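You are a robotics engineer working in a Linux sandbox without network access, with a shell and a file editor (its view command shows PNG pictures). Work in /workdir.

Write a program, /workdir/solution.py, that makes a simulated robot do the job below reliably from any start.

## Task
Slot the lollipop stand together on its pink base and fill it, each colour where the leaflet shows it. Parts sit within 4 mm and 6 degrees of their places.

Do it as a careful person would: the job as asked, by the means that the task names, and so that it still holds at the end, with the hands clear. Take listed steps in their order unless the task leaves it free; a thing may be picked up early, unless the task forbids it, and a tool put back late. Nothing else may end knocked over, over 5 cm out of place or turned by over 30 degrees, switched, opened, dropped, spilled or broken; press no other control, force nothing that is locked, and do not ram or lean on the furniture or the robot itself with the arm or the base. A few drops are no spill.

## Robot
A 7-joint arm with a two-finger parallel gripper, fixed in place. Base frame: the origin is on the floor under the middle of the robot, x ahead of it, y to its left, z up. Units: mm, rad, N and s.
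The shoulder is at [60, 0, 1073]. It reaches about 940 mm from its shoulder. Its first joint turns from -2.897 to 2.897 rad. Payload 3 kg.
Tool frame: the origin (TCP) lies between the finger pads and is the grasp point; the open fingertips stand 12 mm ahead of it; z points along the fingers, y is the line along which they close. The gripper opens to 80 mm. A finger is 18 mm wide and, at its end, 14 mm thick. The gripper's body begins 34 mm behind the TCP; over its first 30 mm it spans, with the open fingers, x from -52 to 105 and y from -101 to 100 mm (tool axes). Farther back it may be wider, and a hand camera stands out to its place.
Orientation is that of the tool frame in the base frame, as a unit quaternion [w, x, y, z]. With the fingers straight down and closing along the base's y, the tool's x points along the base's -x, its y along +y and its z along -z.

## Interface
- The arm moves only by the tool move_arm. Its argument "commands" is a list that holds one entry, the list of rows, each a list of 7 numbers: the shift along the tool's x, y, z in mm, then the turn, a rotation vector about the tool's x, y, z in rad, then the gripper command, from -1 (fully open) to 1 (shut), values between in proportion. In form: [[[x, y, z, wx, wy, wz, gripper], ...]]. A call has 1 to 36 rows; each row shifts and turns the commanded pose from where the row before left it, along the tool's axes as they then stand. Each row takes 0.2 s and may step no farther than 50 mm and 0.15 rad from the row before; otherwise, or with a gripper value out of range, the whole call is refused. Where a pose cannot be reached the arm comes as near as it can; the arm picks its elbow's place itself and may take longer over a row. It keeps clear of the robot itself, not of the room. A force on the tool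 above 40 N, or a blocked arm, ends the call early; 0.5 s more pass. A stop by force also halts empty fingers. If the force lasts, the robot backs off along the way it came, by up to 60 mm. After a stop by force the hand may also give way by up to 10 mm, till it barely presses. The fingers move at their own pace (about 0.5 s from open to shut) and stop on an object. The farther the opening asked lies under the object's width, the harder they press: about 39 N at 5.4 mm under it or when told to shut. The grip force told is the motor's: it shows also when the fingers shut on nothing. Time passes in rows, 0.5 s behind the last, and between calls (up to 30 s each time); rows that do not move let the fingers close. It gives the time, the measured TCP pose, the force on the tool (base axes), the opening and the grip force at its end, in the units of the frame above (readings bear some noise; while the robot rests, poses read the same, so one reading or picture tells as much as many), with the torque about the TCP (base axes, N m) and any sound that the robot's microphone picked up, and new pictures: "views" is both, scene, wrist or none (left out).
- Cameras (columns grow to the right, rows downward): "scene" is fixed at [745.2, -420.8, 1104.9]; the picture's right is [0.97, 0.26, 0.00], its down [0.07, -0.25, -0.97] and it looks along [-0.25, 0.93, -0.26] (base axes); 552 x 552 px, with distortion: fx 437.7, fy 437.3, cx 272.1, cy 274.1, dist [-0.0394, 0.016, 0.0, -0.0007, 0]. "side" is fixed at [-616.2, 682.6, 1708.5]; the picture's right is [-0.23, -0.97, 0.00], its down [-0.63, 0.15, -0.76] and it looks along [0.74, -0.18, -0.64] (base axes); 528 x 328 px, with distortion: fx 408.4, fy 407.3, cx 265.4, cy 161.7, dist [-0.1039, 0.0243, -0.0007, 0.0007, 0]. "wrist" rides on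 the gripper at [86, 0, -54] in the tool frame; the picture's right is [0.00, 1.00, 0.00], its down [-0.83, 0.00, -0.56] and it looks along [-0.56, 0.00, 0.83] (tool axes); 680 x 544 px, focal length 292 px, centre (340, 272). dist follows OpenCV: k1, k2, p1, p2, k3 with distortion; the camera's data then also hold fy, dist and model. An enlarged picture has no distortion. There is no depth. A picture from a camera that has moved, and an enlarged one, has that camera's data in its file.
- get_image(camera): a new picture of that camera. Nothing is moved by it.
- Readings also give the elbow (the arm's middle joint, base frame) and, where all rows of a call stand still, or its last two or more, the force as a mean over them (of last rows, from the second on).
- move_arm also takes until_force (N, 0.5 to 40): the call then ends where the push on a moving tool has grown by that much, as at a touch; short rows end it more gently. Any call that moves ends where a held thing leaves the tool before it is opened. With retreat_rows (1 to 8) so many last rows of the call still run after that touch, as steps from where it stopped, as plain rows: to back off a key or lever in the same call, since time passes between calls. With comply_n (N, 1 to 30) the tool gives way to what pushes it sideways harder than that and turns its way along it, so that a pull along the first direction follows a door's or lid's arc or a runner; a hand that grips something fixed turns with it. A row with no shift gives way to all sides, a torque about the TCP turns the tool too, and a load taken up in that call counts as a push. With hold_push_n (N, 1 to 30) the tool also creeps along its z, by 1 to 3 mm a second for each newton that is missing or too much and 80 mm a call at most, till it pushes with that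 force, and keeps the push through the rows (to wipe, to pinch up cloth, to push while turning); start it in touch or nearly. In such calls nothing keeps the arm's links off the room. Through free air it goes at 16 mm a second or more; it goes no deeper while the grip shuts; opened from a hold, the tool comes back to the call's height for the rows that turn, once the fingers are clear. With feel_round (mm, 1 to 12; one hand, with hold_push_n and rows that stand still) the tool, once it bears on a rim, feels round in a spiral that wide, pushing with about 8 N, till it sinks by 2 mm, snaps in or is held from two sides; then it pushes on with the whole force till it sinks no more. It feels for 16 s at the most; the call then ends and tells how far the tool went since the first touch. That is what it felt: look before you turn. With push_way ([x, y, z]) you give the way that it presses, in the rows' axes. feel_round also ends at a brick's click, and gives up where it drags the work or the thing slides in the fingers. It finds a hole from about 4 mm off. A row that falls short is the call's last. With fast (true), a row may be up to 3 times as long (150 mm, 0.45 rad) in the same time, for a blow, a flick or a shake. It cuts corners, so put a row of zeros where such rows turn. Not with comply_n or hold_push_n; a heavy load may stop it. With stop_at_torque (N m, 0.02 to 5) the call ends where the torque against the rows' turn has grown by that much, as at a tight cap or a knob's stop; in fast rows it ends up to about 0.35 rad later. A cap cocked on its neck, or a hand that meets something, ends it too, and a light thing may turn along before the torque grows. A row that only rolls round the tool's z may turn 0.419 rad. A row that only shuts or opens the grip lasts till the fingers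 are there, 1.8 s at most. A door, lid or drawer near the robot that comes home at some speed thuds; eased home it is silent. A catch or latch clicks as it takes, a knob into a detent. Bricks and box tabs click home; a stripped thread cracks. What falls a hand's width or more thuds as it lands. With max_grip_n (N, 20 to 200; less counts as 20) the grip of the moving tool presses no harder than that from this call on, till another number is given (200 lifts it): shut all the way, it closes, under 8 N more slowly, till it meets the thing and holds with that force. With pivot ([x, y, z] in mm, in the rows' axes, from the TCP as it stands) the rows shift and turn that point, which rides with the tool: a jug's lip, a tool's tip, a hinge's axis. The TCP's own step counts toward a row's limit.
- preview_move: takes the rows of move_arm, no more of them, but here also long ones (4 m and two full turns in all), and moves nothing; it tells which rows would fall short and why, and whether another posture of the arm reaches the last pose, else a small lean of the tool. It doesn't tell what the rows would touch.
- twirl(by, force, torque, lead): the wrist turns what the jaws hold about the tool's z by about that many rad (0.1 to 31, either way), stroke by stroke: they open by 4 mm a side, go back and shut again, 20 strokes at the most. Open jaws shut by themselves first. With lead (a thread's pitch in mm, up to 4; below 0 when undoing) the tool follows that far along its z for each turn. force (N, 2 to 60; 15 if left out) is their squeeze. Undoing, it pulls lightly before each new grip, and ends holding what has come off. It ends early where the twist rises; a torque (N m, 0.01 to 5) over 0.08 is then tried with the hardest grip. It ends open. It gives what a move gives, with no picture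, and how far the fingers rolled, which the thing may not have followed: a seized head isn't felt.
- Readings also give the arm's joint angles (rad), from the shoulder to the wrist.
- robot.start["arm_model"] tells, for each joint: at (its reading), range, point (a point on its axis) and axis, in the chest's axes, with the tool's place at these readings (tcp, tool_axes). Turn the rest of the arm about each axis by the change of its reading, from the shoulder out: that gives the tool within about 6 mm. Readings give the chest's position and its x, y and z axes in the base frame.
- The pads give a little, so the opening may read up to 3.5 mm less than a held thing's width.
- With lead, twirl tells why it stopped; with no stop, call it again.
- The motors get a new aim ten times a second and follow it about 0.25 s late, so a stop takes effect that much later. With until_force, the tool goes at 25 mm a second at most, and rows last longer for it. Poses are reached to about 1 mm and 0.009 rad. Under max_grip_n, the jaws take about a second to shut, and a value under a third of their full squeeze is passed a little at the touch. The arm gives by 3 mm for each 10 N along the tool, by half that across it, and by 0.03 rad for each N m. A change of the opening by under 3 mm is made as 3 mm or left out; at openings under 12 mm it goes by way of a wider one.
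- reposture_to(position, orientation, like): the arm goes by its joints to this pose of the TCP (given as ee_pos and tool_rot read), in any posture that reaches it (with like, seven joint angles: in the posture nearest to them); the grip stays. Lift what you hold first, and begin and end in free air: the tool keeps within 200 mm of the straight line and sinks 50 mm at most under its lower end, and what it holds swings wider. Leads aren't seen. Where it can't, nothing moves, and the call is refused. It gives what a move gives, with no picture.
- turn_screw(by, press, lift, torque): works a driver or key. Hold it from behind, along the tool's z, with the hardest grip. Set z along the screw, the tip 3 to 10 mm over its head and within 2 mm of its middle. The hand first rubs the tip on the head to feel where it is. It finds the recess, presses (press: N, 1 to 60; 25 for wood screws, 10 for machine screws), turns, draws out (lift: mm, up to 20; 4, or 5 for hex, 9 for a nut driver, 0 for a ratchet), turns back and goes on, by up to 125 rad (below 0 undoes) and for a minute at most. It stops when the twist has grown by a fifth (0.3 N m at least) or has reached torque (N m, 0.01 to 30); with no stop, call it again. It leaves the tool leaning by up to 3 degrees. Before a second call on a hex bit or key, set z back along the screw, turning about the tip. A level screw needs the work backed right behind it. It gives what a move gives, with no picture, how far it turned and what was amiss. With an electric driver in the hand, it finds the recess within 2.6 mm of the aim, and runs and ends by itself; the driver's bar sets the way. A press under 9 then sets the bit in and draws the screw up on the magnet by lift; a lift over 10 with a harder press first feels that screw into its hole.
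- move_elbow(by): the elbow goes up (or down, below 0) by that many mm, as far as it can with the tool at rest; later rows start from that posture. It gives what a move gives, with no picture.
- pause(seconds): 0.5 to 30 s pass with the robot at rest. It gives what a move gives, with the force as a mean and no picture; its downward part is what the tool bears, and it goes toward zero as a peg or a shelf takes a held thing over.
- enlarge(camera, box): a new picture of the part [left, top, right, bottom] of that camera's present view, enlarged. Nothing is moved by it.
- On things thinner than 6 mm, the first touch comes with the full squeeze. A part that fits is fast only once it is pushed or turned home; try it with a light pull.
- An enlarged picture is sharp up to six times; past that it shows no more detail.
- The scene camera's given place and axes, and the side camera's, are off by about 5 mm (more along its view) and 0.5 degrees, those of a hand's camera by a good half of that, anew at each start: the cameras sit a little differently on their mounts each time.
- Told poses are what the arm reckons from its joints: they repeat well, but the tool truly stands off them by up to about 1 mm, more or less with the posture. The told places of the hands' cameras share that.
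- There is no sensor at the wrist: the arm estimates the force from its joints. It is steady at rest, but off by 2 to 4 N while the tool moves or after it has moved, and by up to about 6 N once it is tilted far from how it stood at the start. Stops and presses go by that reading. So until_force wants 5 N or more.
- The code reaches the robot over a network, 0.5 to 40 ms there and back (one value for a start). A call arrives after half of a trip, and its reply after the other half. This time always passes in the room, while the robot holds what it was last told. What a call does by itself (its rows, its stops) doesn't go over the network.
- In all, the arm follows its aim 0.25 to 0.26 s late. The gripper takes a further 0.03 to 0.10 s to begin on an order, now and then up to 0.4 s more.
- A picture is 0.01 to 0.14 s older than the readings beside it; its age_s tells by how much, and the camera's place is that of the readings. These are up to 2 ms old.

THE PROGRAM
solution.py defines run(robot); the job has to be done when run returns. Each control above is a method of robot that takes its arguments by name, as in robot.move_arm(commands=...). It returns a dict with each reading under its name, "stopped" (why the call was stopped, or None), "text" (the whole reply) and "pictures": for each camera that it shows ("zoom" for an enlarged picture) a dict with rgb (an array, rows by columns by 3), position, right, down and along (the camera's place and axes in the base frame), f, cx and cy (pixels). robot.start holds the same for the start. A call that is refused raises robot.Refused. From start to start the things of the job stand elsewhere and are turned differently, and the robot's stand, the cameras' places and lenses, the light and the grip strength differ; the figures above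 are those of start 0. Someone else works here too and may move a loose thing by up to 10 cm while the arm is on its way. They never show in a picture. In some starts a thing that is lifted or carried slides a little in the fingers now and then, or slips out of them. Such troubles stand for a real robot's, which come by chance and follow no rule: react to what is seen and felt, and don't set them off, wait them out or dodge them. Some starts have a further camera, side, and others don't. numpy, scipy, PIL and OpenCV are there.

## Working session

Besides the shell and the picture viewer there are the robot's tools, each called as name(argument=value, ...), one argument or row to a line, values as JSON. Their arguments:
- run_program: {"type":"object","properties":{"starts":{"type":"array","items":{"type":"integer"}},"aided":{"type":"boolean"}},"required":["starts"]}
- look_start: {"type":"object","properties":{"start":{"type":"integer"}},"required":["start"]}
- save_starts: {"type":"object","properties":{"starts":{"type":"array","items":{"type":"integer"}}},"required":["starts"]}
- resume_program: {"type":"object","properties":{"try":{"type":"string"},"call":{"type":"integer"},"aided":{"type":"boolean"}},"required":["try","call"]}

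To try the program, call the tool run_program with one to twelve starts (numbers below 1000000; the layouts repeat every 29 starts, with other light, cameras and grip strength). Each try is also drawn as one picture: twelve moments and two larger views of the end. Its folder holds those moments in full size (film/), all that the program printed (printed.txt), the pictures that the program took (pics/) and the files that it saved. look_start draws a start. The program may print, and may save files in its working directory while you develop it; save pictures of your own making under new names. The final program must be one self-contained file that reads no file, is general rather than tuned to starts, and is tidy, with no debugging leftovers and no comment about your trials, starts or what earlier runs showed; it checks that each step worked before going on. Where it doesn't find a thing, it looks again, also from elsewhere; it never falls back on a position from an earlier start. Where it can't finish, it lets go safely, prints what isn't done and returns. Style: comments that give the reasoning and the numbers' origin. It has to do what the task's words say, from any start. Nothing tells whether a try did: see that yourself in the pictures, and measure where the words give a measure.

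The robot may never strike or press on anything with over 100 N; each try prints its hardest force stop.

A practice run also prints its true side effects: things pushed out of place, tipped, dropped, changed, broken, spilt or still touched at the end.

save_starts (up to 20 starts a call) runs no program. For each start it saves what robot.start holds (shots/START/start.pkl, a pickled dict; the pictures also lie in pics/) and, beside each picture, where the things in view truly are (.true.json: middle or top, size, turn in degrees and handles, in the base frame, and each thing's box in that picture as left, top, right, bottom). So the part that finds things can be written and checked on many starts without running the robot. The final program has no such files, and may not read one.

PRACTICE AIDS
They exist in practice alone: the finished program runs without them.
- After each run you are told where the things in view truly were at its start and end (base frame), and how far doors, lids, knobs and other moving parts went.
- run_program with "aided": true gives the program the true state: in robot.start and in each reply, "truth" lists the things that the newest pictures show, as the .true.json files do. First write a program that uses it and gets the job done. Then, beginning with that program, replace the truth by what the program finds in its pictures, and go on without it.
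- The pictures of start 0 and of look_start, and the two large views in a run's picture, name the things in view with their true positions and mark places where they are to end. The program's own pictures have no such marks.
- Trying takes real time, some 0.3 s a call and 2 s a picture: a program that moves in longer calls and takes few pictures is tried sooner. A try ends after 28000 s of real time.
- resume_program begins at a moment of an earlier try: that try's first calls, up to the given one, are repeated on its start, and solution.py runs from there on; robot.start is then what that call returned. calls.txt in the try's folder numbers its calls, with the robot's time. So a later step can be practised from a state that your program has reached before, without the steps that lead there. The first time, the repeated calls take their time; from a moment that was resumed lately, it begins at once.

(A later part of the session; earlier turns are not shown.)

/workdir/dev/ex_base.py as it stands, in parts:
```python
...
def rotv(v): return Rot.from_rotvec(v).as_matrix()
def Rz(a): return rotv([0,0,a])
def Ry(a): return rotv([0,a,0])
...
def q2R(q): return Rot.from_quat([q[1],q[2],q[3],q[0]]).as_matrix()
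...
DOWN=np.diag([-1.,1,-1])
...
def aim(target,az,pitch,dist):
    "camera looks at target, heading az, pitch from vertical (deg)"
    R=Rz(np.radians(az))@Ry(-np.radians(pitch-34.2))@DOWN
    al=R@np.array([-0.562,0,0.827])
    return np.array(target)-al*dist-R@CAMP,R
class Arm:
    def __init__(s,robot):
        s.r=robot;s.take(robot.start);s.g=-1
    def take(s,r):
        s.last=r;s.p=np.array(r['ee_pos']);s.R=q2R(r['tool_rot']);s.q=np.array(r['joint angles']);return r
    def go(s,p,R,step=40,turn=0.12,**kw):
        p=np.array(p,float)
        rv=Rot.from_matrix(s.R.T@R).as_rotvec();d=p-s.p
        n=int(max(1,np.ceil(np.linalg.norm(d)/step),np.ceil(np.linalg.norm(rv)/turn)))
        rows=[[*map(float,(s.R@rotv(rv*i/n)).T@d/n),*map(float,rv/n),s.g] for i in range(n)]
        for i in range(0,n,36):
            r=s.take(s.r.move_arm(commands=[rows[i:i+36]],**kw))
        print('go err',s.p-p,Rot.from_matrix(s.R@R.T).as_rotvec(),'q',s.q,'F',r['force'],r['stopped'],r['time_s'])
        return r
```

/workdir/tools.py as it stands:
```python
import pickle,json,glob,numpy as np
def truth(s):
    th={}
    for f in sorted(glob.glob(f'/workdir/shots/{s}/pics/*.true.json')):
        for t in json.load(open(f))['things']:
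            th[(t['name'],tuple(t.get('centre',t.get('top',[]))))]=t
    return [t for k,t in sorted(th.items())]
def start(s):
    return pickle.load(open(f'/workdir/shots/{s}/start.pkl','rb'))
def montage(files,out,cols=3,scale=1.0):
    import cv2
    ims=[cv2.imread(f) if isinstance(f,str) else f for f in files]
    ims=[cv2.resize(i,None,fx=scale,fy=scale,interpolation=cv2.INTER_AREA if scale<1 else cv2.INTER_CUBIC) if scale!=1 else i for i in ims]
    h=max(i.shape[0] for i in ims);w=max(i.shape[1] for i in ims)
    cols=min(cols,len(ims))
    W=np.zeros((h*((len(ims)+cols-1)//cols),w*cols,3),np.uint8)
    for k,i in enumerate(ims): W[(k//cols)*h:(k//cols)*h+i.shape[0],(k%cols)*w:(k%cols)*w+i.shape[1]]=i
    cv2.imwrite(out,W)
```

run_program(
  starts=[5],
  aided=true,
)

```text
start 5: the program ran to its end; ended at 40 s after 36 calls; force stops 0; side effects: none; picture: runs/005_start5/film.png
truly, at the start (base frame, mm): stand base middle [553.0, 372.0, 752.0], turned -49.0 degrees; stepped side middle [314.0, 567.0, 833.0], turned -29.0 degrees; stepped side middle [406.0, 566.0, 833.0], turned 151.0 degrees; drilled rail middle [191.0, 486.0, 751.0], turned -60.0 degrees; drilled rail middle [458.0, 268.0, 751.0], turned -48.0 degrees; header card middle [328.0, 509.0, 792.0], turned -29.0 degrees; red lollipop middle [728.0, 258.0, 748.0], turned 53.0 degrees; yellow lollipop middle [782.0, 267.0, 748.0], turned 84.0 degrees; green lollipop middle [323.0, 323.0, 748.0], turned -130.0 degrees; green lollipop middle [561.0, 117.0, 748.0], turned 15.0 degrees; red lollipop middle [912.0, 51.0, 748.0], turned 161.0 degrees; yellow lollipop middle [728.0, -21.0, 748.0], turned 0.0 degrees; drilled block middle [714.0, 149.0, 754.0], turned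 -45.0 degrees
truly, at the end (base frame, mm): stand base middle [553.0, 372.0, 752.0], turned -49.0 degrees; stepped side middle [314.0, 567.0, 833.0], turned -29.0 degrees; stepped side middle [406.0, 566.0, 833.0], turned 151.0 degrees; drilled rail middle [191.0, 486.0, 751.0], turned -60.0 degrees; drilled rail middle [458.0, 268.0, 751.0], turned -48.0 degrees; header card middle [328.0, 509.0, 792.0], turned -29.0 degrees; red lollipop middle [728.0, 258.0, 748.0], turned 53.0 degrees; yellow lollipop middle [782.0, 267.0, 748.0], turned 84.0 degrees; green lollipop middle [323.0, 323.0, 748.0], turned -130.0 degrees; green lollipop middle [561.0, 117.0, 748.0], turned 15.0 degrees; red lollipop middle [912.0, 51.0, 748.0], turned 161.0 degrees; yellow lollipop middle [728.0, -21.0, 748.0], turned 0.0 degrees; drilled block middle [714.0, 149.0, 754.0], turned -45.0 degrees
-1.2, 0.3]
[ 507.9   39.7 1046.8] [0.0, -0.001, 1.0, 0.0] [0.4, -1.5, 0.1]
[ 507.9   39.7 1046.8] [0.0, -0.001, 1.0, 0.0] [0.1, -1.3, 0.2]
[ 507.9   39.7 1046.8] [0.0, -0.001, 1.0, 0.0] [0.2, -1.2, 0.3]
[ 507.9   38.8 1046.8] [0.0, -0.001, 1.0, 0.0] [0.8, -1.4, -1.0]
[ 507.9   38.8 1046.7] [0.0, -0.001, 1.0, 0.0] [0.7, -1.3, -1.2]
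[ 507.9   38.8 1046.8] [0.0, -0.001, 1.0, 0.0] [0.7, -1.2, -1.2]
[ 507.9   38.8 1046.8] [0.0, -0.001, 1.0, 0.0] [0.5, -1.3, -1.1]
go err [ 0.027 -0.235 -0.2  ] [-0.003 -0.004 -0.   ] q [ 0.087 -0.115  0.     2.042 -0.002  1.412  0.003] F [-0.5, -0.6, -0.2] None 13.7
go err [ 1.299 -0.838  1.8  ] [ 0.007  0.003 -0.006] q [ 0.375 -0.12   0.304  2.037  0.038  1.419 -0.031] F [-0.3, -0.9, 0.4] None 16.6
go err [-1.933 -1.544 -0.4  ] [-0.004  0.002  0.006] q [ 0.667 -0.145  0.611  2.042  0.075  1.422 -0.07 ] F [-0.2, -3.0, 0.4] None 18.7
go err [0.952 0.025 0.904] [-0.001 -0.    -0.003] q [ 0.593 -0.227  0.524  2.525  0.173  0.63  -0.077] F [-0.7, 0.6, -2.0] None 20.0
go err [-0.751  0.3   -0.8  ] [ 0.001  0.002 -0.   ] q [ 0.569  0.108  0.698  2.084 -0.098  0.97   1.143] F [-0.3, -1.5, 0.1] None 22.2
go err [-0.389  1.528  0.198] [ 0.003 -0.004  0.001] q [ 0.318  0.632  0.454  1.424 -0.248  1.567  0.087] F [-0.5, 0.8, 1.5] None 25.3
go err [ 0.797 -0.599 -0.732] [ 0.001  0.003 -0.003] q [0.353 0.337 0.311 1.909 0.185 0.937 1.395] F [1.9, -0.5, -1.2] None 29.4
go err [ 0.366 -0.1    0.128] [0.002 0.005 0.004] q [-0.024  0.353  0.241  2.152 -0.035  0.894  0.234] F [-0.9, -0.5, 1.0] None 31.5
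time_s: 33.2
ee_pos: [473.1, 66.2, 934.8]
tool_rot: [0.051, -0.257, 0.965, 0.012]
force: [2.1, -0.9, 1.5]
ft_torque: [0.0, 0.35, 0.05]
opening: 80.1
grip_force: 0.0
joint angles: [0.461, -0.197, -0.325, 2.717, -0.054, 0.515, -0.335]
elbow: [85.1, -17.2, 1398.0]
chest position: [0.1, -0.2, 1073.1]
chest axes: [[1.0, 0.0, 0.0], [0.0, 1.0, 0.0], [0.0, 0.0, 1.0]] [0.255 0.096 0.041] [-0.001 -0.005 -0.003]
[ 0.961 -0.197 -0.825  2.717 -0.054  0.515 -0.335] [ 0.803 -0.236 -0.693  2.71  -0.225  0.527 -0.215] 34.5 [0.655 0.296 0.141] [-0.001 -0.005 -0.003]
go err [-0.245  0.196  0.141] [-0.002  0.005  0.007] q [ 0.806 -0.237 -0.695  2.709 -0.22   0.539 -0.227] F [1.2, -1.4, -1.9] None 35.2
go err [-0.945 -0.204 -0.359] [-0.001  0.004 -0.003] q [ 0.777 -0.295 -0.663  2.695 -0.251  0.606 -0.192] F [-0.5, -1.3, -2.0] None 37.7
go err [0.355 0.196 0.341] [-0.    -0.007 -0.003] q [ 0.756 -0.347 -0.635  2.679 -0.272  0.663 -0.173] F [-0.5, -0.3, -1.4] None 40.4
```

```bash
cd /workdir && d=$(ls -d runs/* | tail -1); cat $d/printed.txt; ls $d/pics/*.png;  python3 -c "
from tools import *
f=sorted(glob.glob('$d/pics/*.png'))[3:]
montage(f[:3],'v/m.png',3,0.8)
montage([x for x in f if 'zoom' in x],'v/m2.png')
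"
```

```text
[ 508.    37.8 1006.8] [0.0, -0.001, 1.0, 0.0] [-0.9, -1.5, -0.1]
[ 508.1   37.8 1007.2] [0.0, -0.001, 1.0, 0.0] [-0.7, -1.5, -0.2]
[ 508.    37.8 1026.9] [0.0, -0.001, 1.0, 0.0] [-0.1, -0.4, -2.6]
[ 508.    38.  1027.6] [0.0, -0.001, 1.0, 0.0] [0.7, 0.5, -2.9]
[ 508.1   37.7 1046.7] [0.0, -0.001, 1.0, 0.0] [-0.2, -1.4, 1.4]
[ 508.1   37.7 1046.6] [0.0, -0.001, 1.0, 0.0] [0.1, -1.4, 1.5]
[ 508.    38.6 1046.6] [0.0, -0.001, 1.0, 0.0] [-0.1, -2.0, 1.3]
[ 508.    38.6 1046.6] [0.0, -0.001, 1.0, 0.0] [-0.1, -2.0, 1.6]
[ 508.    38.6 1046.6] [0.0, -0.001, 1.0, 0.0] [0.0, -1.9, 1.6]
[ 508.    38.6 1046.6] [0.0, -0.001, 1.0, 0.0] [-0.1, -1.8, 1.4]
[ 507.8   39.8 1046.8] [0.0, -0.001, 1.0, 0.0] [0.3, -1.2, 0.3]
[ 507.9   39.7 1046.8] [0.0, -0.001, 1.0, 0.0] [0.4, -1.5, 0.1]
[ 507.9   39.7 1046.8] [0.0, -0.001, 1.0, 0.0] [0.1, -1.3, 0.2]
[ 507.9   39.7 1046.8] [0.0, -0.001, 1.0, 0.0] [0.2, -1.2, 0.3]
[ 507.9   38.8 1046.8] [0.0, -0.001, 1.0, 0.0] [0.8, -1.4, -1.0]
[ 507.9   38.8 1046.7] [0.0, -0.001, 1.0, 0.0] [0.7, -1.3, -1.2]
[ 507.9   38.8 1046.8] [0.0, -0.001, 1.0, 0.0] [0.7, -1.2, -1.2]
[ 507.9   38.8 1046.8] [0.0, -0.001, 1.0, 0.0] [0.5, -1.3, -1.1]
go err [ 0.027 -0.235 -0.2  ] [-0.003 -0.004 -0.   ] q [ 0.087 -0.115  0.     2.042 -0.002  1.412  0.003] F [-0.5, -0.6, -0.2] None 13.7
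go err [ 1.299 -0.838  1.8  ] [ 0.007  0.003 -0.006] q [ 0.375 -0.12   0.304  2.037  0.038  1.419 -0.031] F [-0.3, -0.9, 0.4] None 16.6
go err [-1.933 -1.544 -0.4  ] [-0.004  0.002  0.006] q [ 0.667 -0.145  0.611  2.042  0.075  1.422 -0.07 ] F [-0.2, -3.0, 0.4] None 18.7
go err [0.952 0.025 0.904] [-0.001 -0.    -0.003] q [ 0.593 -0.227  0.524  2.525  0.173  0.63  -0.077] F [-0.7, 0.6, -2.0] None 20.0
go err [-0.751  0.3   -0.8  ] [ 0.001  0.002 -0.   ] q [ 0.569  0.108  0.698  2.084 -0.098  0.97   1.143] F [-0.3, -1.5, 0.1] None 22.2
go err [-0.389  1.528  0.198] [ 0.003 -0.004  0.001] q [ 0.318  0.632  0.454  1.424 -0.248  1.567  0.087] F [-0.5, 0.8, 1.5] None 25.3
go err [ 0.797 -0.599 -0.732] [ 0.001  0.003 -0.003] q [0.353 0.337 0.311 1.909 0.185 0.937 1.395] F [1.9, -0.5, -1.2] None 29.4
go err [ 0.366 -0.1    0.128] [0.002 0.005 0.004] q [-0.024  0.353  0.241  2.152 -0.035  0.894  0.234] F [-0.9, -0.5, 1.0] None 31.5
time_s: 33.2
ee_pos: [473.1, 66.2, 934.8]
tool_rot: [0.051, -0.257, 0.965, 0.012]
force: [2.1, -0.9, 1.5]
ft_torque: [0.0, 0.35, 0.05]
opening: 80.1
grip_force: 0.0
joint angles: [0.461, -0.197, -0.325, 2.717, -0.054, 0.515, -0.335]
elbow: [85.1, -17.2, 1398.0]
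chest position: [0.1, -0.2, 1073.1]
chest axes: [[1.0, 0.0, 0.0], [0.0, 1.0, 0.0], [0.0, 0.0, 1.0]] [0.255 0.096 0.041] [-0.001 -0.005 -0.003]
[ 0.961 -0.197 -0.825  2.717 -0.054  0.515 -0.335] [ 0.803 -0.236 -0.693  2.71  -0.225  0.527 -0.215] 34.5 [0.655 0.296 0.141] [-0.001 -0.005 -0.003]
go err [-0.245  0.196  0.141] [-0.002  0.005  0.007] q [ 0.806 -0.237 -0.695  2.709 -0.22   0.539 -0.227] F [1.2, -1.4, -1.9] None 35.2
go err [-0.945 -0.204 -0.359] [-0.001  0.004 -0.003] q [ 0.777 -0.295 -0.663  2.695 -0.251  0.606 -0.192] F [-0.5, -1.3, -2.0] None 37.7
go err [0.355 0.196 0.341] [-0.    -0.007 -0.003] q [ 0.756 -0.347 -0.635  2.679 -0.272  0.663 -0.173] F [-0.5, -0.3, -1.4] None 40.4
runs/005_start5/pics/000_scene.png
runs/005_start5/pics/000_side.png
runs/005_start5/pics/000_wrist.png
runs/005_start5/pics/021_wrist.png
runs/005_start5/pics/022_wrist.png
runs/005_start5/pics/024_wrist.png
runs/005_start5/pics/025_wrist.png
runs/005_start5/pics/026_zoom.png
runs/005_start5/pics/027_wrist.png
runs/005_start5/pics/029_zoom.png
runs/005_start5/pics/030_wrist.png
runs/005_start5/pics/031_zoom.png
runs/005_start5/pics/032_wrist.png
runs/005_start5/pics/034_zoom.png
runs/005_start5/pics/035_wrist.png
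runs/005_start5/pics/036_zoom.png
```

View /workdir/v/m.png

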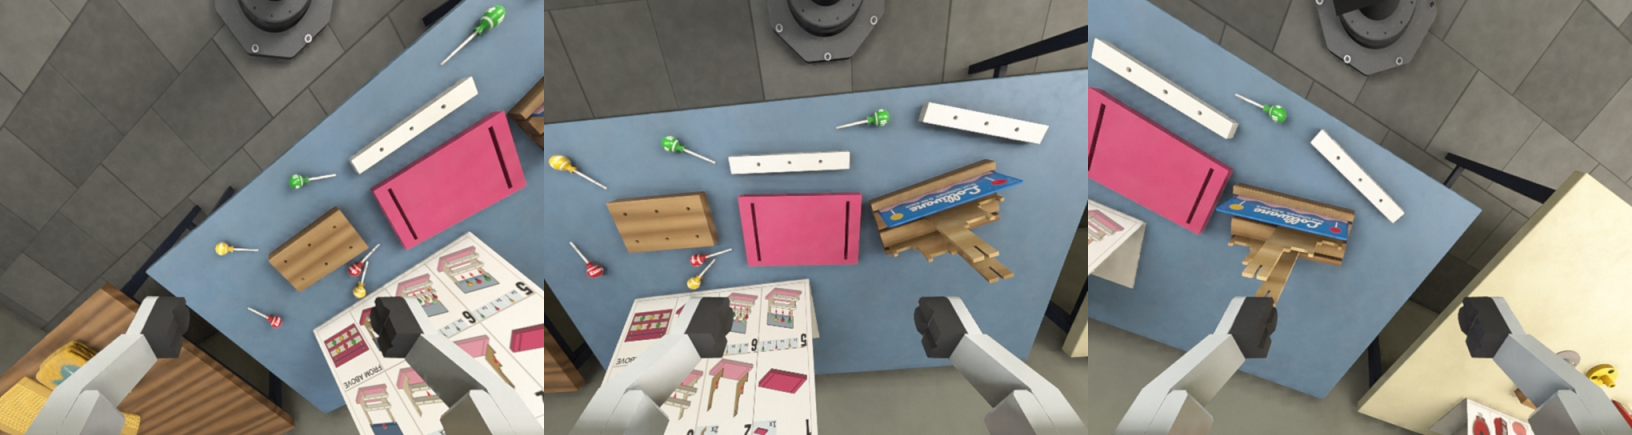

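View /workdir/v/m2.png

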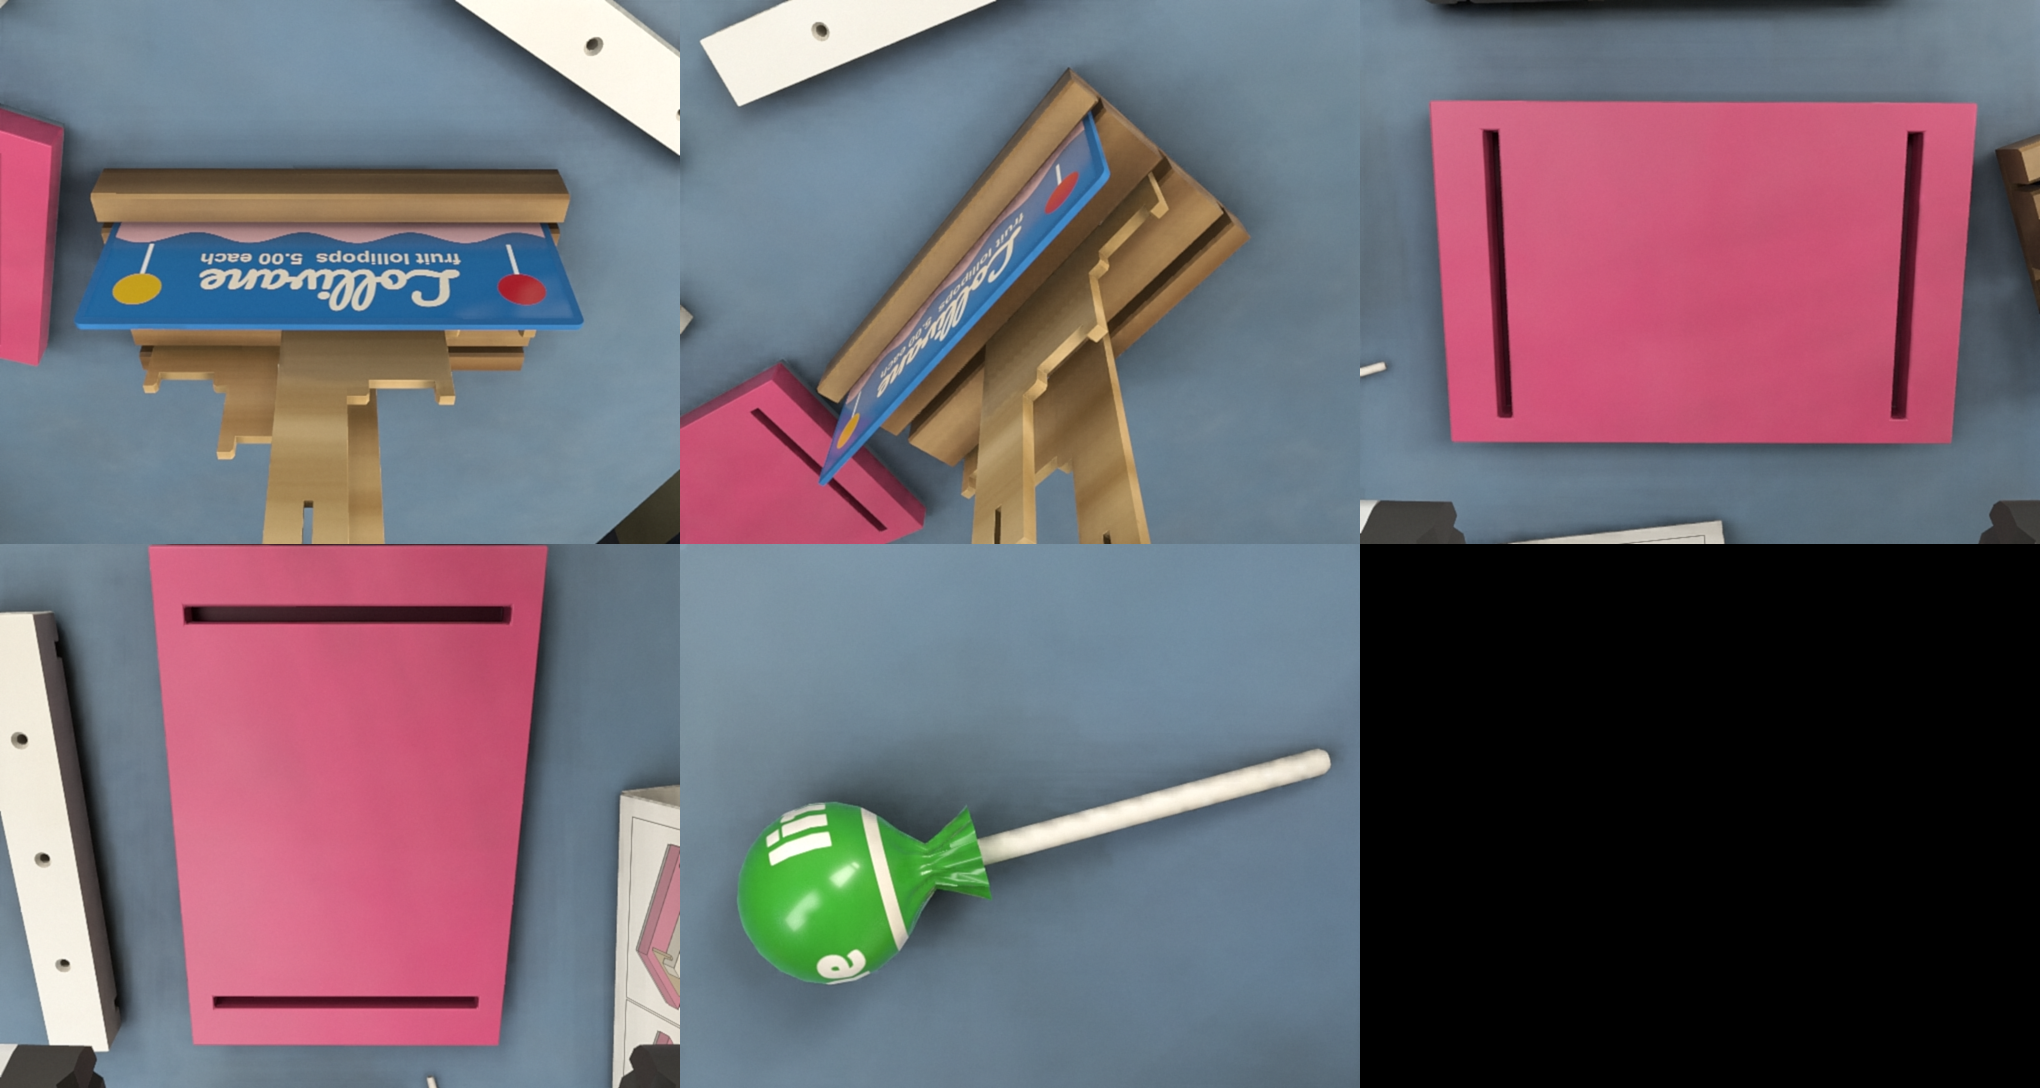

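```bash
cd /workdir && python3 - <<'EOF'
from tools import *
exec(open('dev/ex_base.py').read())
for s in range(8):
    d=start(s);w=d['pictures']['wrist'];R=np.array(d['arm_model']['tool_axes']).T
    print(R.T@(w['position']-d['ee_pos']),R.T@w['along'],R.T@w['right'])
EOF
python3 - <<'EOF'
s=open('/workdir/dev/ex_base.py').read()
s=s[:s.index('class Arm')]+'''class Arm:
    def __init__(s,robot):
        s.r=robot;s.take(robot.start);s.g=-1;s.cp=s.p;s.cR=s.R;s.log=[]
    def take(s,r):
        s.last=r;s.p=np.array(r['ee_pos']);s.R=q2R(r['tool_rot']);s.q=np.array(r['joint angles']);return r
    def go(s,p,R=None,step=40,turn=0.12,**kw):
        p=np.array(p,float);R=s.cR if R is None else R
        rv=Rot.from_matrix(s.cR.T@R).as_rotvec();d=p-s.cp
        n=int(max(1,np.ceil(np.linalg.norm(d)/step),np.ceil(np.linalg.norm(rv)/turn)))
        rows=[[*map(float,(s.cR@rotv(rv*i/n)).T@d/n),*map(float,rv/n),s.g] for i in range(n)]
        for i in range(0,n,36):
            r=s.take(s.r.move_arm(commands=[rows[i:i+36]],**kw))
            if r['stopped']: break
        s.cp,s.cR=(s.p,s.R) if r['stopped'] else (p,R)
        print('go',p,'err',s.p-p,Rot.from_matrix(s.R@R.T).as_rotvec(),'F',r['force'],r['opening'],r['grip_force'],r['stopped'],r.get('sound'))
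        return r
    def grip(s,w):
        s.g=1-w/40;return s.go(s.cp)
    def zoom(s,cam,tag,c=None,half=None,box=None):
        if box is None:
            P=s.r.start['pictures'][cam]
            d=np.array(c)-P['position'];z=d@P['along'];u=P['cx']+P['f']*(d@P['right'])/z;v=P['cy']+P['f']*(d@P['down'])/z;h=half*P['f']/z
            H,W=P['rgb'].shape[:2]
            box=[int(max(0,u-h)),int(max(0,v-h)),int(min(W,u+h)),int(min(H,v+h))]
        r=s.r.enlarge(camera=cam,box=box);s.save(tag,r['pictures']['zoom'],r)
    def pic(s,tag,cam='wrist'):
        r=s.r.get_image(camera=cam);s.save(tag,r['pictures'][cam],r)
    def save(s,tag,P,r):
        pickle.dump(dict(P,tp=s.p,tR=s.R,q=s.q,truth=r.get('truth')),open(tag+'.pkl','wb'));cv2.imwrite(tag+'.png',P['rgb'][...,::-1])
'''
open('/workdir/dev/ex_base.py','w').write(s)
EOF
cat dev/ex_base.py - > solution.py <<'EOF'
def run(robot):
    A=Arm(robot)
    cam=robot.start['pictures']['scene']['position']
    for k,(az,pitch,d) in enumerate([(41,10,300),(-49,25,300),(131,25,300),(41,50,250),(0,35,200),(90,35,200)]):
        A.go(*aim([553,372,764],az,pitch,d+60));A.pic(f'cal{k}')
    show=np.array([330,400,1020.])
    A.go(show+[0,0,30],Rz(0.8)@DOWN)
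    v=show-cam;az=np.arctan2(v[1],v[0]);el=np.arctan2(-v[2]-80,np.hypot(v[0],v[1]))
    V=Rz(az)@Ry(el)
    for k,a in enumerate((0,np.pi/2,np.pi)):
        A.go(show,V@Rz(a)@DOWN);A.zoom('scene',f'hand{k}',show+[0,0,90],130)
    y=np.radians(-29);u=np.array([np.cos(y),np.sin(y),0])
    post=np.array([314,567,909.])+u*50
    R=Rz(y+np.pi/2)@DOWN
    A.go(post+[0,0,60],R);A.grip(55);A.pic('pre_side');A.go(post,step=10);A.pic('at_side');A.grip(0);A.go(post+[0,0,130],step=10);A.pic('held_side')
    A.go(show+[0,0,100],V@DOWN);A.zoom('scene','side',show+[0,50,20],105);A.pic('held_side2')
    yb=np.radians(-49);ub=np.array([np.cos(yb),np.sin(yb),0]);vb=np.array([-ub[1],ub[0],0])
    A.go(np.array([553,372,1050.])+ub*95+vb*50,Rz(yb+np.pi)@DOWN)
    A.go(np.array([553,372,940.])+ub*95+vb*50);A.pic('hover_side')
    A.go(np.array([553,372,905.])+ub*95+vb*50,step=2,until_force=10);A.pic('in_side')
EOF
```

```text
[ 85.817   0.184 -54.574] [-0.563  0.     0.826] [ 0.     1.    -0.001]
[ 86.708  -0.116 -54.547] [-0.563  0.001  0.826] [ 0.     1.    -0.001]
[ 86.273  -0.146 -54.143] [-0.563 -0.     0.827] [0.001 1.    0.001]
[ 85.835  -0.272 -54.603] [-0.562 -0.001  0.827] [-0.     1.     0.001]
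[ 86.386  -0.018 -55.082] [-0.562 -0.     0.827] [-0.001  1.    -0.001]
[ 86.511   0.341 -54.783] [-0.561 -0.001  0.828] [-0.     1.     0.001]
[ 85.989   0.335 -54.417] [-0.562 -0.     0.827] [-0.  1.  0.]
[ 86.289   0.232 -54.817] [-0.561  0.003  0.828] [ 0.001  1.    -0.003]
```

run_program(
  starts=[5],
  aided=true,
)

```text
start 5: the program ran to its end; ended at 53 s after 35 calls; force stops 0; side effects: lolly side is still touched; picture: runs/006_start5/film.png
truly, at the start (base frame, mm): stand base middle [553.0, 372.0, 752.0], turned -49.0 degrees; stepped side middle [314.0, 567.0, 833.0], turned -29.0 degrees; stepped side middle [406.0, 566.0, 833.0], turned 151.0 degrees; drilled rail middle [191.0, 486.0, 751.0], turned -60.0 degrees; drilled rail middle [458.0, 268.0, 751.0], turned -48.0 degrees; header card middle [328.0, 509.0, 792.0], turned -29.0 degrees; red lollipop middle [728.0, 258.0, 748.0], turned 53.0 degrees; yellow lollipop middle [782.0, 267.0, 748.0], turned 84.0 degrees; green lollipop middle [323.0, 323.0, 748.0], turned -130.0 degrees; green lollipop middle [561.0, 117.0, 748.0], turned 15.0 degrees; red lollipop middle [912.0, 51.0, 748.0], turned 161.0 degrees; yellow lollipop middle [728.0, -21.0, 748.0], turned 0.0 degrees; drilled block middle [714.0, 149.0, 754.0], turned -45.0 degrees
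truly, at the end (base frame, mm): stand base middle [553.0, 372.0, 752.0], turned -49.0 degrees; stepped side middle [618.0, 302.0, 852.0], turned 41.0 degrees; stepped side middle [406.0, 566.0, 833.0], turned 151.0 degrees; drilled rail middle [191.0, 486.0, 751.0], turned -60.0 degrees; drilled rail middle [458.0, 268.0, 751.0], turned -48.0 degrees; header card middle [328.0, 509.0, 792.0], turned -29.0 degrees; red lollipop middle [728.0, 258.0, 748.0], turned 53.0 degrees; yellow lollipop middle [782.0, 267.0, 748.0], turned 84.0 degrees; green lollipop middle [323.0, 323.0, 748.0], turned -130.0 degrees; green lollipop middle [561.0, 117.0, 748.0], turned 15.0 degrees; red lollipop middle [912.0, 51.0, 748.0], turned 161.0 degrees; yellow lollipop middle [728.0, -21.0, 748.0], turned 0.0 degrees; leaflet middle [864.0, 393.0, 873.0], turned -42.0 degrees; drilled block middle [714.0, 149.0, 754.0], turned -45.0 degrees; panel holder middle [349.0, 547.0, 753.0], turned -29.0 degrees
go [ 548.327  367.938 1033.984] err [-0.027 -0.238  0.416] [0.003 0.    0.   ] F [1.4, 1.1, -0.8] 80.1 0.1 None None
go [ 503.233  429.25  1023.182] err [ 0.867 -0.35  -0.182] [ 0.001  0.004 -0.004] F [0.5, -1.7, 0.1] 80.1 0.0 None None
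go [ 602.767  314.75  1023.182] err [ 0.133 -0.05  -0.182] [-0.004 -0.    -0.001] F [-0.2, 0.0, 0.1] 80.1 0.1 None None
go [447.35  280.159 934.703] err [ 0.25  -0.459  0.697] [ 0.002  0.    -0.002] F [-0.4, -2.3, -1.1] 80.1 0.0 None None
go [490.638 372.    924.165] err [ 1.162  0.1   -0.465] [-0.004  0.002 -0.004] F [-0.7, -1.1, 0.0] 80.1 0.0 None None
go [553.    309.638 924.165] err [-0.1   -0.038 -0.065] [-0.005 -0.     0.006] F [-2.2, 0.3, 1.1] 80.1 0.1 None None
go [ 330.  400. 1050.] err [-0.3  0.  -0.4] [-0.005 -0.004 -0.003] F [-0.9, -1.5, -0.5] 80.1 0.0 None None
go [ 330.  400. 1020.] err [ 0.4  0.3 -0.1] [ 0.002 -0.002 -0.005] F [-0.3, 0.7, 1.4] 80.1 0.0 None None
go [ 330.  400. 1020.] err [ 1.2  0.2 -0.1] [ 0.004 -0.002  0.001] F [-1.3, -1.3, 0.8] 80.1 0.1 None None
go [ 330.  400. 1020.] err [ 0.8 -0.1 -0.1] [-0.004 -0.     0.002] F [0.1, -0.9, 2.1] 80.1 0.0 None None
go [357.731 542.76  969.   ] err [ 0.569  0.94  -0.2  ] [-0.003  0.001  0.003] F [-0.5, -1.4, -0.5] 80.1 0.1 None None
go [357.731 542.76  969.   ] err [ 0.369  0.84  -0.4  ] [-0.003  0.001  0.003] F [-1.3, -2.0, -1.3] 54.9 0.1 None None
go [357.731 542.76  909.   ] err [ 0.969  0.64  -0.3  ] [-0.003  0.001  0.006] F [-0.5, -1.8, 1.1] 54.9 0.0 None None
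go [357.731 542.76  909.   ] err [ 0.669  0.74  -0.6  ] [-0.004 -0.     0.006] F [0.1, -1.4, 1.2] 32.7 28.4 None None
go [ 357.731  542.76  1039.   ] err [ 0.569  0.24  -0.1  ] [-0.004 -0.     0.003] F [-1.0, -0.1, -2.3] 32.7 27.6 None None
go [ 330.  400. 1120.] err [ 0.5  0.6 -0.2] [ 0.004 -0.004 -0.001] F [-2.0, 0.6, 0.9] 32.7 28.3 None None
go [ 653.061  333.106 1050.   ] err [1.439 1.394 0.1  ] [-0.001 -0.002 -0.001] F [0.1, 0.5, 1.7] 32.7 28.4 None None
go [653.061 333.106 940.   ] err [ 1.139  1.394 -0.7  ] [-0.001 -0.002 -0.001] F [-0.5, -1.6, 0.4] 32.7 27.9 None None
go [653.061 333.106 905.   ] err [ 1.539  1.694 21.4  ] [ 0.     0.    -0.001] F [0.9, -1.0, 1.4] 32.7 27.8 stopped in row 12: the force on the tool changed by as much as was asked; the commanded pose now lies on the row's line, as far along as the tool got None
```

```bash
cd /workdir && d=$(ls -d runs/* | tail -1); ls $d;  python3 -c "
from tools import *
montage(['$d/'+x+'.png' for x in 'hand0 hand1 hand2 side held_side hover_side'.split()],'v/m.png',3)
"
```

```text
at_side.pkl
at_side.png
cal0.pkl
cal0.png
cal1.pkl
cal1.png
cal2.pkl
cal2.png
cal3.pkl
cal3.png
cal4.pkl
cal4.png
cal5.pkl
cal5.png
calls.txt
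film
film.png
hand0.pkl
hand0.png
hand1.pkl
hand1.png
hand2.pkl
hand2.png
held_side.pkl
held_side.png
held_side2.pkl
held_side2.png
hover_side.pkl
hover_side.png
in_side.pkl
in_side.png
pics
pre_side.pkl
pre_side.png
printed.txt
side.pkl
side.png
solution.py
```

View /workdir/v/m.png

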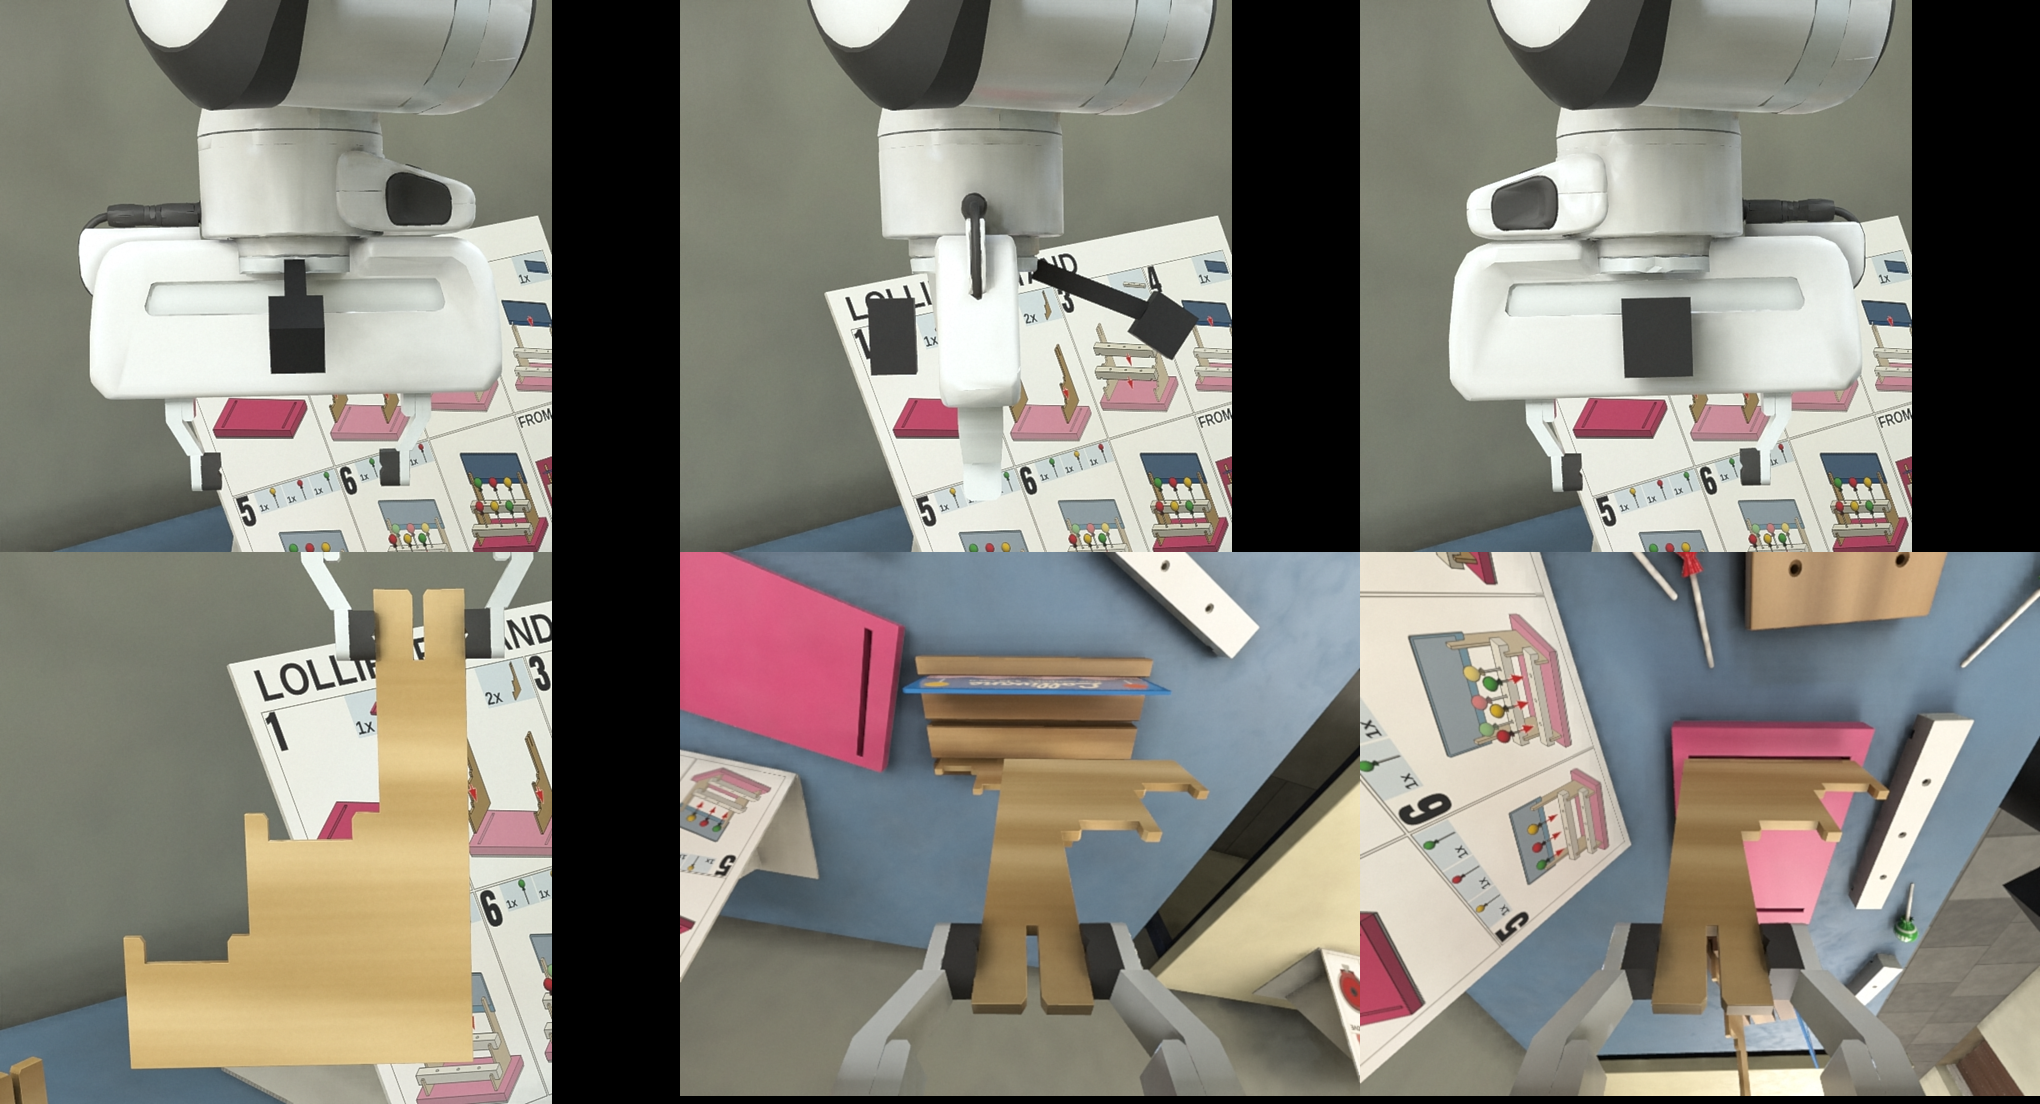

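```bash
cd /workdir && cat >> tools.py <<'EOF'
def proj(P,X):
    d=np.asarray(X,float)-P['position'];z=d@P['along']
    return np.stack([P['cx']+P['f']*(d@P['right'])/z,P['cy']+P['f']*(d@P['down'])/z],-1)
def rectify(P,o,a,b,ra,rb,k,grid=10):
    import cv2
    A,B=np.meshgrid(np.arange(ra[0],ra[1],1/k),np.arange(rb[1],rb[0],-1/k))
    uv=(proj(P,o+A[...,None]*a+B[...,None]*b)-.5).astype(np.float32)
    im=cv2.remap(P['rgb'][...,::-1].copy(),uv[...,0],uv[...,1],cv2.INTER_CUBIC)
    if grid:
        ov=im.copy()
        for x in range(int(np.ceil(ra[0]/grid))*grid,int(ra[1]),grid):
            u=int(round((x-ra[0])*k));cv2.line(ov,(u,0),(u,im.shape[0]),(255,0,0),1)
            if x%(2*grid)==0:
                for t in(im,ov):cv2.putText(t,str(x),(u-8,10),0,.35,(0,255,255),1)
        for y in range(int(np.ceil(rb[0]/grid))*grid,int(rb[1]),grid):
            v=int(round((rb[1]-y)*k));cv2.line(ov,(0,v),(im.shape[1],v),(255,0,0),1)
            if y%(2*grid)==0:
                for t in(im,ov):cv2.putText(t,str(y),(0,v+3),0,.35,(0,255,255),1)
        im=cv2.addWeighted(im,.75,ov,.25,0)
    return im
def ld(f): return pickle.load(open(f,'rb'))
EOF
python3 - <<'EOF'
from tools import *
import cv2
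d='runs/006_start5/'
P=ld(d+'hand0.pkl');R=P['tR'];a=rectify(P,P['tp'],R[:,1],-R[:,2],(-125,125),(-25,215),2.6)
P=ld(d+'hand1.pkl');R=P['tR'];b=rectify(P,P['tp'],R[:,0],-R[:,2],(-125,125),(-25,215),2.6)
P=ld(d+'side.pkl');R=P['tR'];k=10
c=rectify(P,P['tp']+R[:,0]*3,-R[:,1],-R[:,2],(-130,30),(-175,25),k,0)
f=cv2.GaussianBlur(c,(0,0),1).astype(float)
m=((f[...,2]-f[...,0]>45)&(f[...,1]-f[...,0]>28)).astype(np.uint8)
n,lab,st,_=cv2.connectedComponentsWithStats(m);m=(lab==1+np.argmax(st[1:,4])).astype(np.uint8)
ct=max(cv2.findContours(m,0,1)[0],key=len)
ap=cv2.approxPolyDP(ct,4,True)[:,0]/k*[1,-1]+[-130,25]
print(np.round(ap,1).tolist())
montage([a,b,cv2.resize(c,None,fx=.31,fy=.31,interpolation=cv2.INTER_AREA)],'v/m.png')
EOF
```

```text
[[23.7, 11.5], [10.9, 11.6], [9.9, 10.8], [9.0, 7.9], [9.0, -12.7], [6.6, -13.4], [4.9, -12.9], [5.1, 9.4], [3.6, 11.5], [2.4, 11.7], [-8.8, 11.5], [-8.9, 4.8], [-7.4, 0.5], [-7.2, -3.2], [-8.0, -6.4], [-7.7, -11.1], [-9.0, -14.3], [-9.1, -67.1], [-9.7, -68.1], [-17.9, -68.1], [-19.5, -70.6], [-19.5, -76.4], [-20.2, -77.9], [-50.1, -77.7], [-50.6, -77.2], [-50.6, -70.1], [-51.5, -68.4], [-52.8, -67.6], [-59.0, -67.9], [-59.4, -111.4], [-60.0, -112.2], [-65.5, -112.2], [-67.8, -115.2], [-67.9, -121.4], [-68.5, -122.1], [-98.0, -122.0], [-98.6, -121.2], [-98.4, -114.4], [-99.6, -112.4], [-103.7, -111.9], [-106.1, -112.7], [-105.9, -162.1], [3.4, -162.9], [6.5, -163.5], [23.1, -162.6], [23.6, -72.8], [24.6, -71.6], [25.9, -75.2], [26.5, -75.3], [29.9, -69.0], [29.9, -60.0], [23.8, -41.9]]
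```

View /workdir/v/m.png

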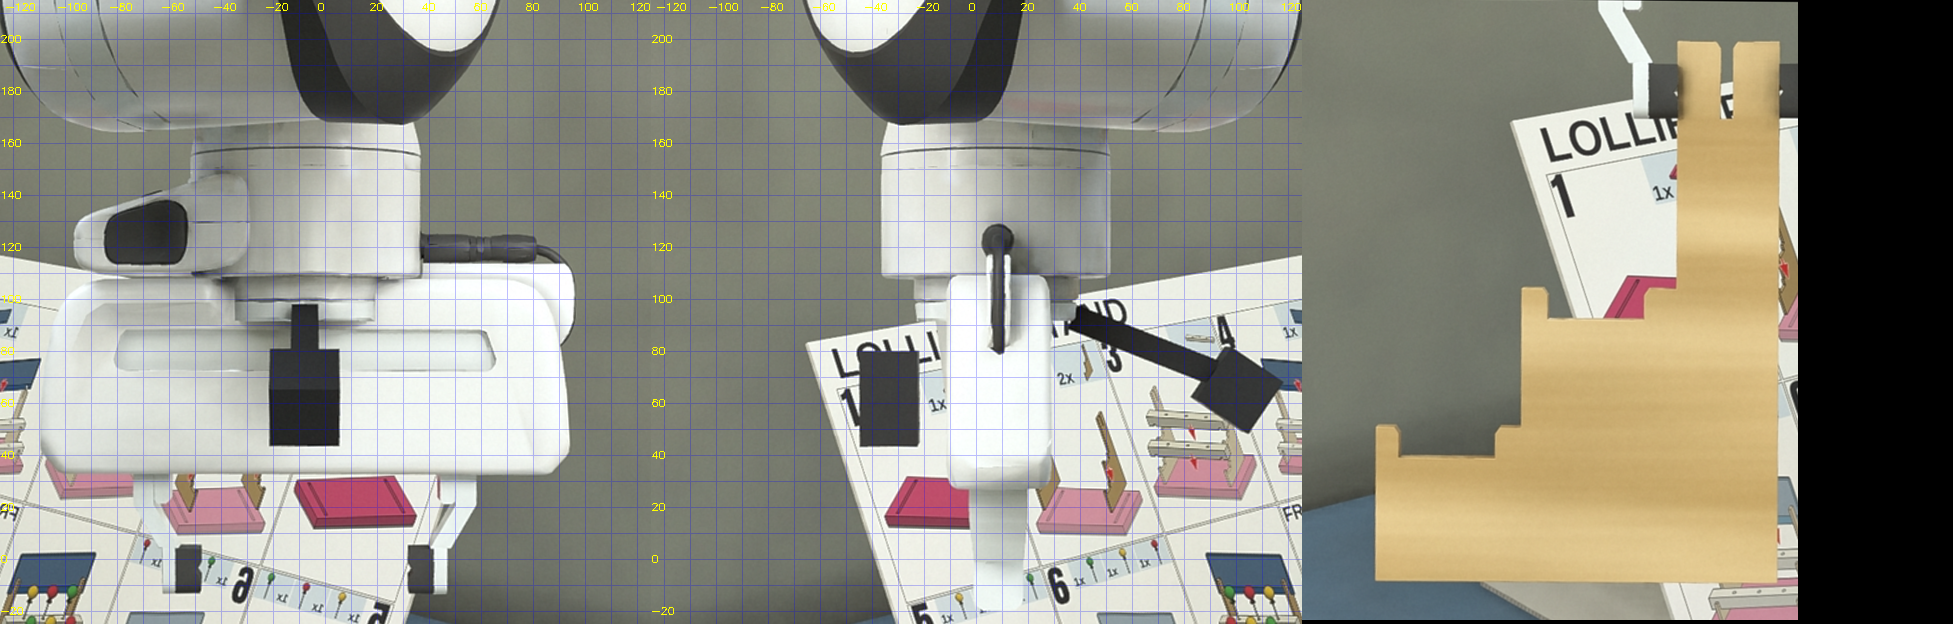

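```bash
cd /workdir && cat > dev/calib0.py <<'EOF'
from tools import *
exec(open('dev/ex_base.py').read())
from scipy.optimize import least_squares
d='runs/006_start5/'
V=[ld(d+f'cal{k}.pkl') for k in range(6)]
for P in V:
    R=P['tR'];print(R.T@(P['position']-P['tp']),R.T@P['along'],R.T@P['right'])
def corr(P,x):
    C=np.stack([P['right'],P['down'],P['along']],1);C2=C@rotv(x[3:6])
    return dict(P,position=P['position']+C@x[:3],right=C2[:,0],down=C2[:,1],along=C2[:,2])
def rect(cx,hx,hy,z):
    c=np.array([[cx+hx,hy,z],[cx-hx,hy,z],[cx-hx,-hy,z],[cx+hx,-hy,z]],float);return [(c[i],c[(i+1)%4]) for i in range(4)]
def model(g):
    E=rect(0,g[4],g[5],0)+rect(g[0],g[1],g[2],0)+rect(-g[0],g[1],g[2],0)
    N=[60,40,60,40]+[3,30]*4
    X=np.concatenate([a+(b-a)*((np.arange(n)+1)/(n+1))[:,None] for (a,b),n in zip(E,N)])
    T=np.concatenate([np.tile((b-a)/np.linalg.norm(b-a),(n,1)) for (a,b),n in zip(E,N)]);return X,T
x=np.array([0,0,0,0,0,0,553,372,764,np.radians(-49),92,4,66,0,118,78.])
OFF=0.5
for it,rng in enumerate((10,6,3,2,2,2)):
    obs=[]
    X,T=model(x[10:]);X=X@Rz(x[9]).T+x[6:9];T=T@Rz(x[9]).T
    for P in V:
        Q=corr(P,x);u=proj(Q,X);t=proj(Q,X+T)-u;t/=np.linalg.norm(t,axis=1)[:,None];n=t[:,::-1]*[1,-1]
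        s=np.arange(-rng-1,rng+1.01,.125)
        uv=(u[:,None]+s[None,:,None]*n[:,None]-OFF).astype(np.float32)
        img=cv2.GaussianBlur((P['rgb']/255.).astype(np.float32),(0,0),.7)
        pr=cv2.remap(img,uv[...,0],uv[...,1],cv2.INTER_CUBIC)
        g=np.linalg.norm(pr[:,8:]-pr[:,:-8],axis=2);k=g.argmax(1);ok=(g.max(1)>.05)&(k>2)&(k<g.shape[1]-3)&(u[:,1]<365)&(u[:,1]>12)&(u[:,0]>12)&(u[:,0]<668)
        out=np.cross(T,[0,0,1.]);sil=((Q['position']-X)*out).sum(1)<0
        ok[:200]&=sil[:200]
        if it<2: ok[200:]=False
        obs.append((ok,u+n*s[k+4][:,None],n))
    free=list(range(10))+([10,11,12] if it>1 else [])+([15] if it>3 else [])
    def res(y):
        z=x.copy();z[free]=y;X,_=model(z[10:]);X=X@Rz(z[9]).T+z[6:9]
        return np.concatenate([((proj(corr(P,z),X)-m)*n).sum(1)[ok] for P,(ok,m,n) in zip(V,obs)])
    r=least_squares(res,x[free],loss='cauchy',f_scale=rng/6,x_scale='jac');x[free]=r.x
    print(x,np.median(abs(r.fun)),len(r.fun))
print(np.sqrt(np.diag(np.linalg.inv(r.jac.T@r.jac)))*.2)
np.save('dev/cal5.npy',x)
ims=[rectify(corr(V[k],x),x[6:9],Rz(x[9])[:,0],Rz(x[9])[:,1],(80,125),(45,85),12,5) for k in (3,4,5)]
for n in ('031','034'):
    P=json.load(open(f'runs/005_start5/pics/{n}_zoom.json'));P={k:np.array(v) for k,v in P.items()};P['rgb']=cv2.imread(f'runs/005_start5/pics/{n}_zoom.png')[...,::-1]
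    ims.append(rectify(corr(P,x),x[6:9],Rz(x[9])[:,0],Rz(x[9])[:,1],(-125,-80),(45,85),12,5))
montage(ims[2:],'v/m.png')
a=np.radians(-48)
im=rectify(corr(P,x),np.array([458,268,762.]),Rz(a)[:,0],Rz(a)[:,1],(-115,115),(-20,20),7,5)
im2=rectify(corr(V[3],x),np.array([458,268,762.]),Rz(a)[:,0],Rz(a)[:,1],(-115,115),(-20,20),7,5)
P=json.load(open(f'runs/004_start5/pics/009_zoom.json'));P={k:np.array(v) for k,v in P.items()};P['rgb']=cv2.imread(f'runs/004_start5/pics/009_zoom.png')[...,::-1]
a=np.radians(-60)
im3=rectify(P,np.array([191,486,740.])-15*Rz(a)[:,1],Rz(a)[:,0],np.array([0,0,1.]),(-130,100),(-10,30),7,5)
cv2.imwrite('v/m.png',np.vstack([cv2.imread('v/m.png')[:,:1610],im,im2,im3]))
EOF
PYTHONPATH=. python3 dev/calib0.py
```

```text
Traceback (most recent call last):
  File "/workdir/dev/calib0.py", line 2, in <module>
    exec(open('dev/ex_base.py').read())
    ~~~~^^^^^^^^^^^^^^^^^^^^^^^^^^^^^^^
  File "<string>", line 1, in <module>
ModuleNotFoundError: No module named 'cv2'
```

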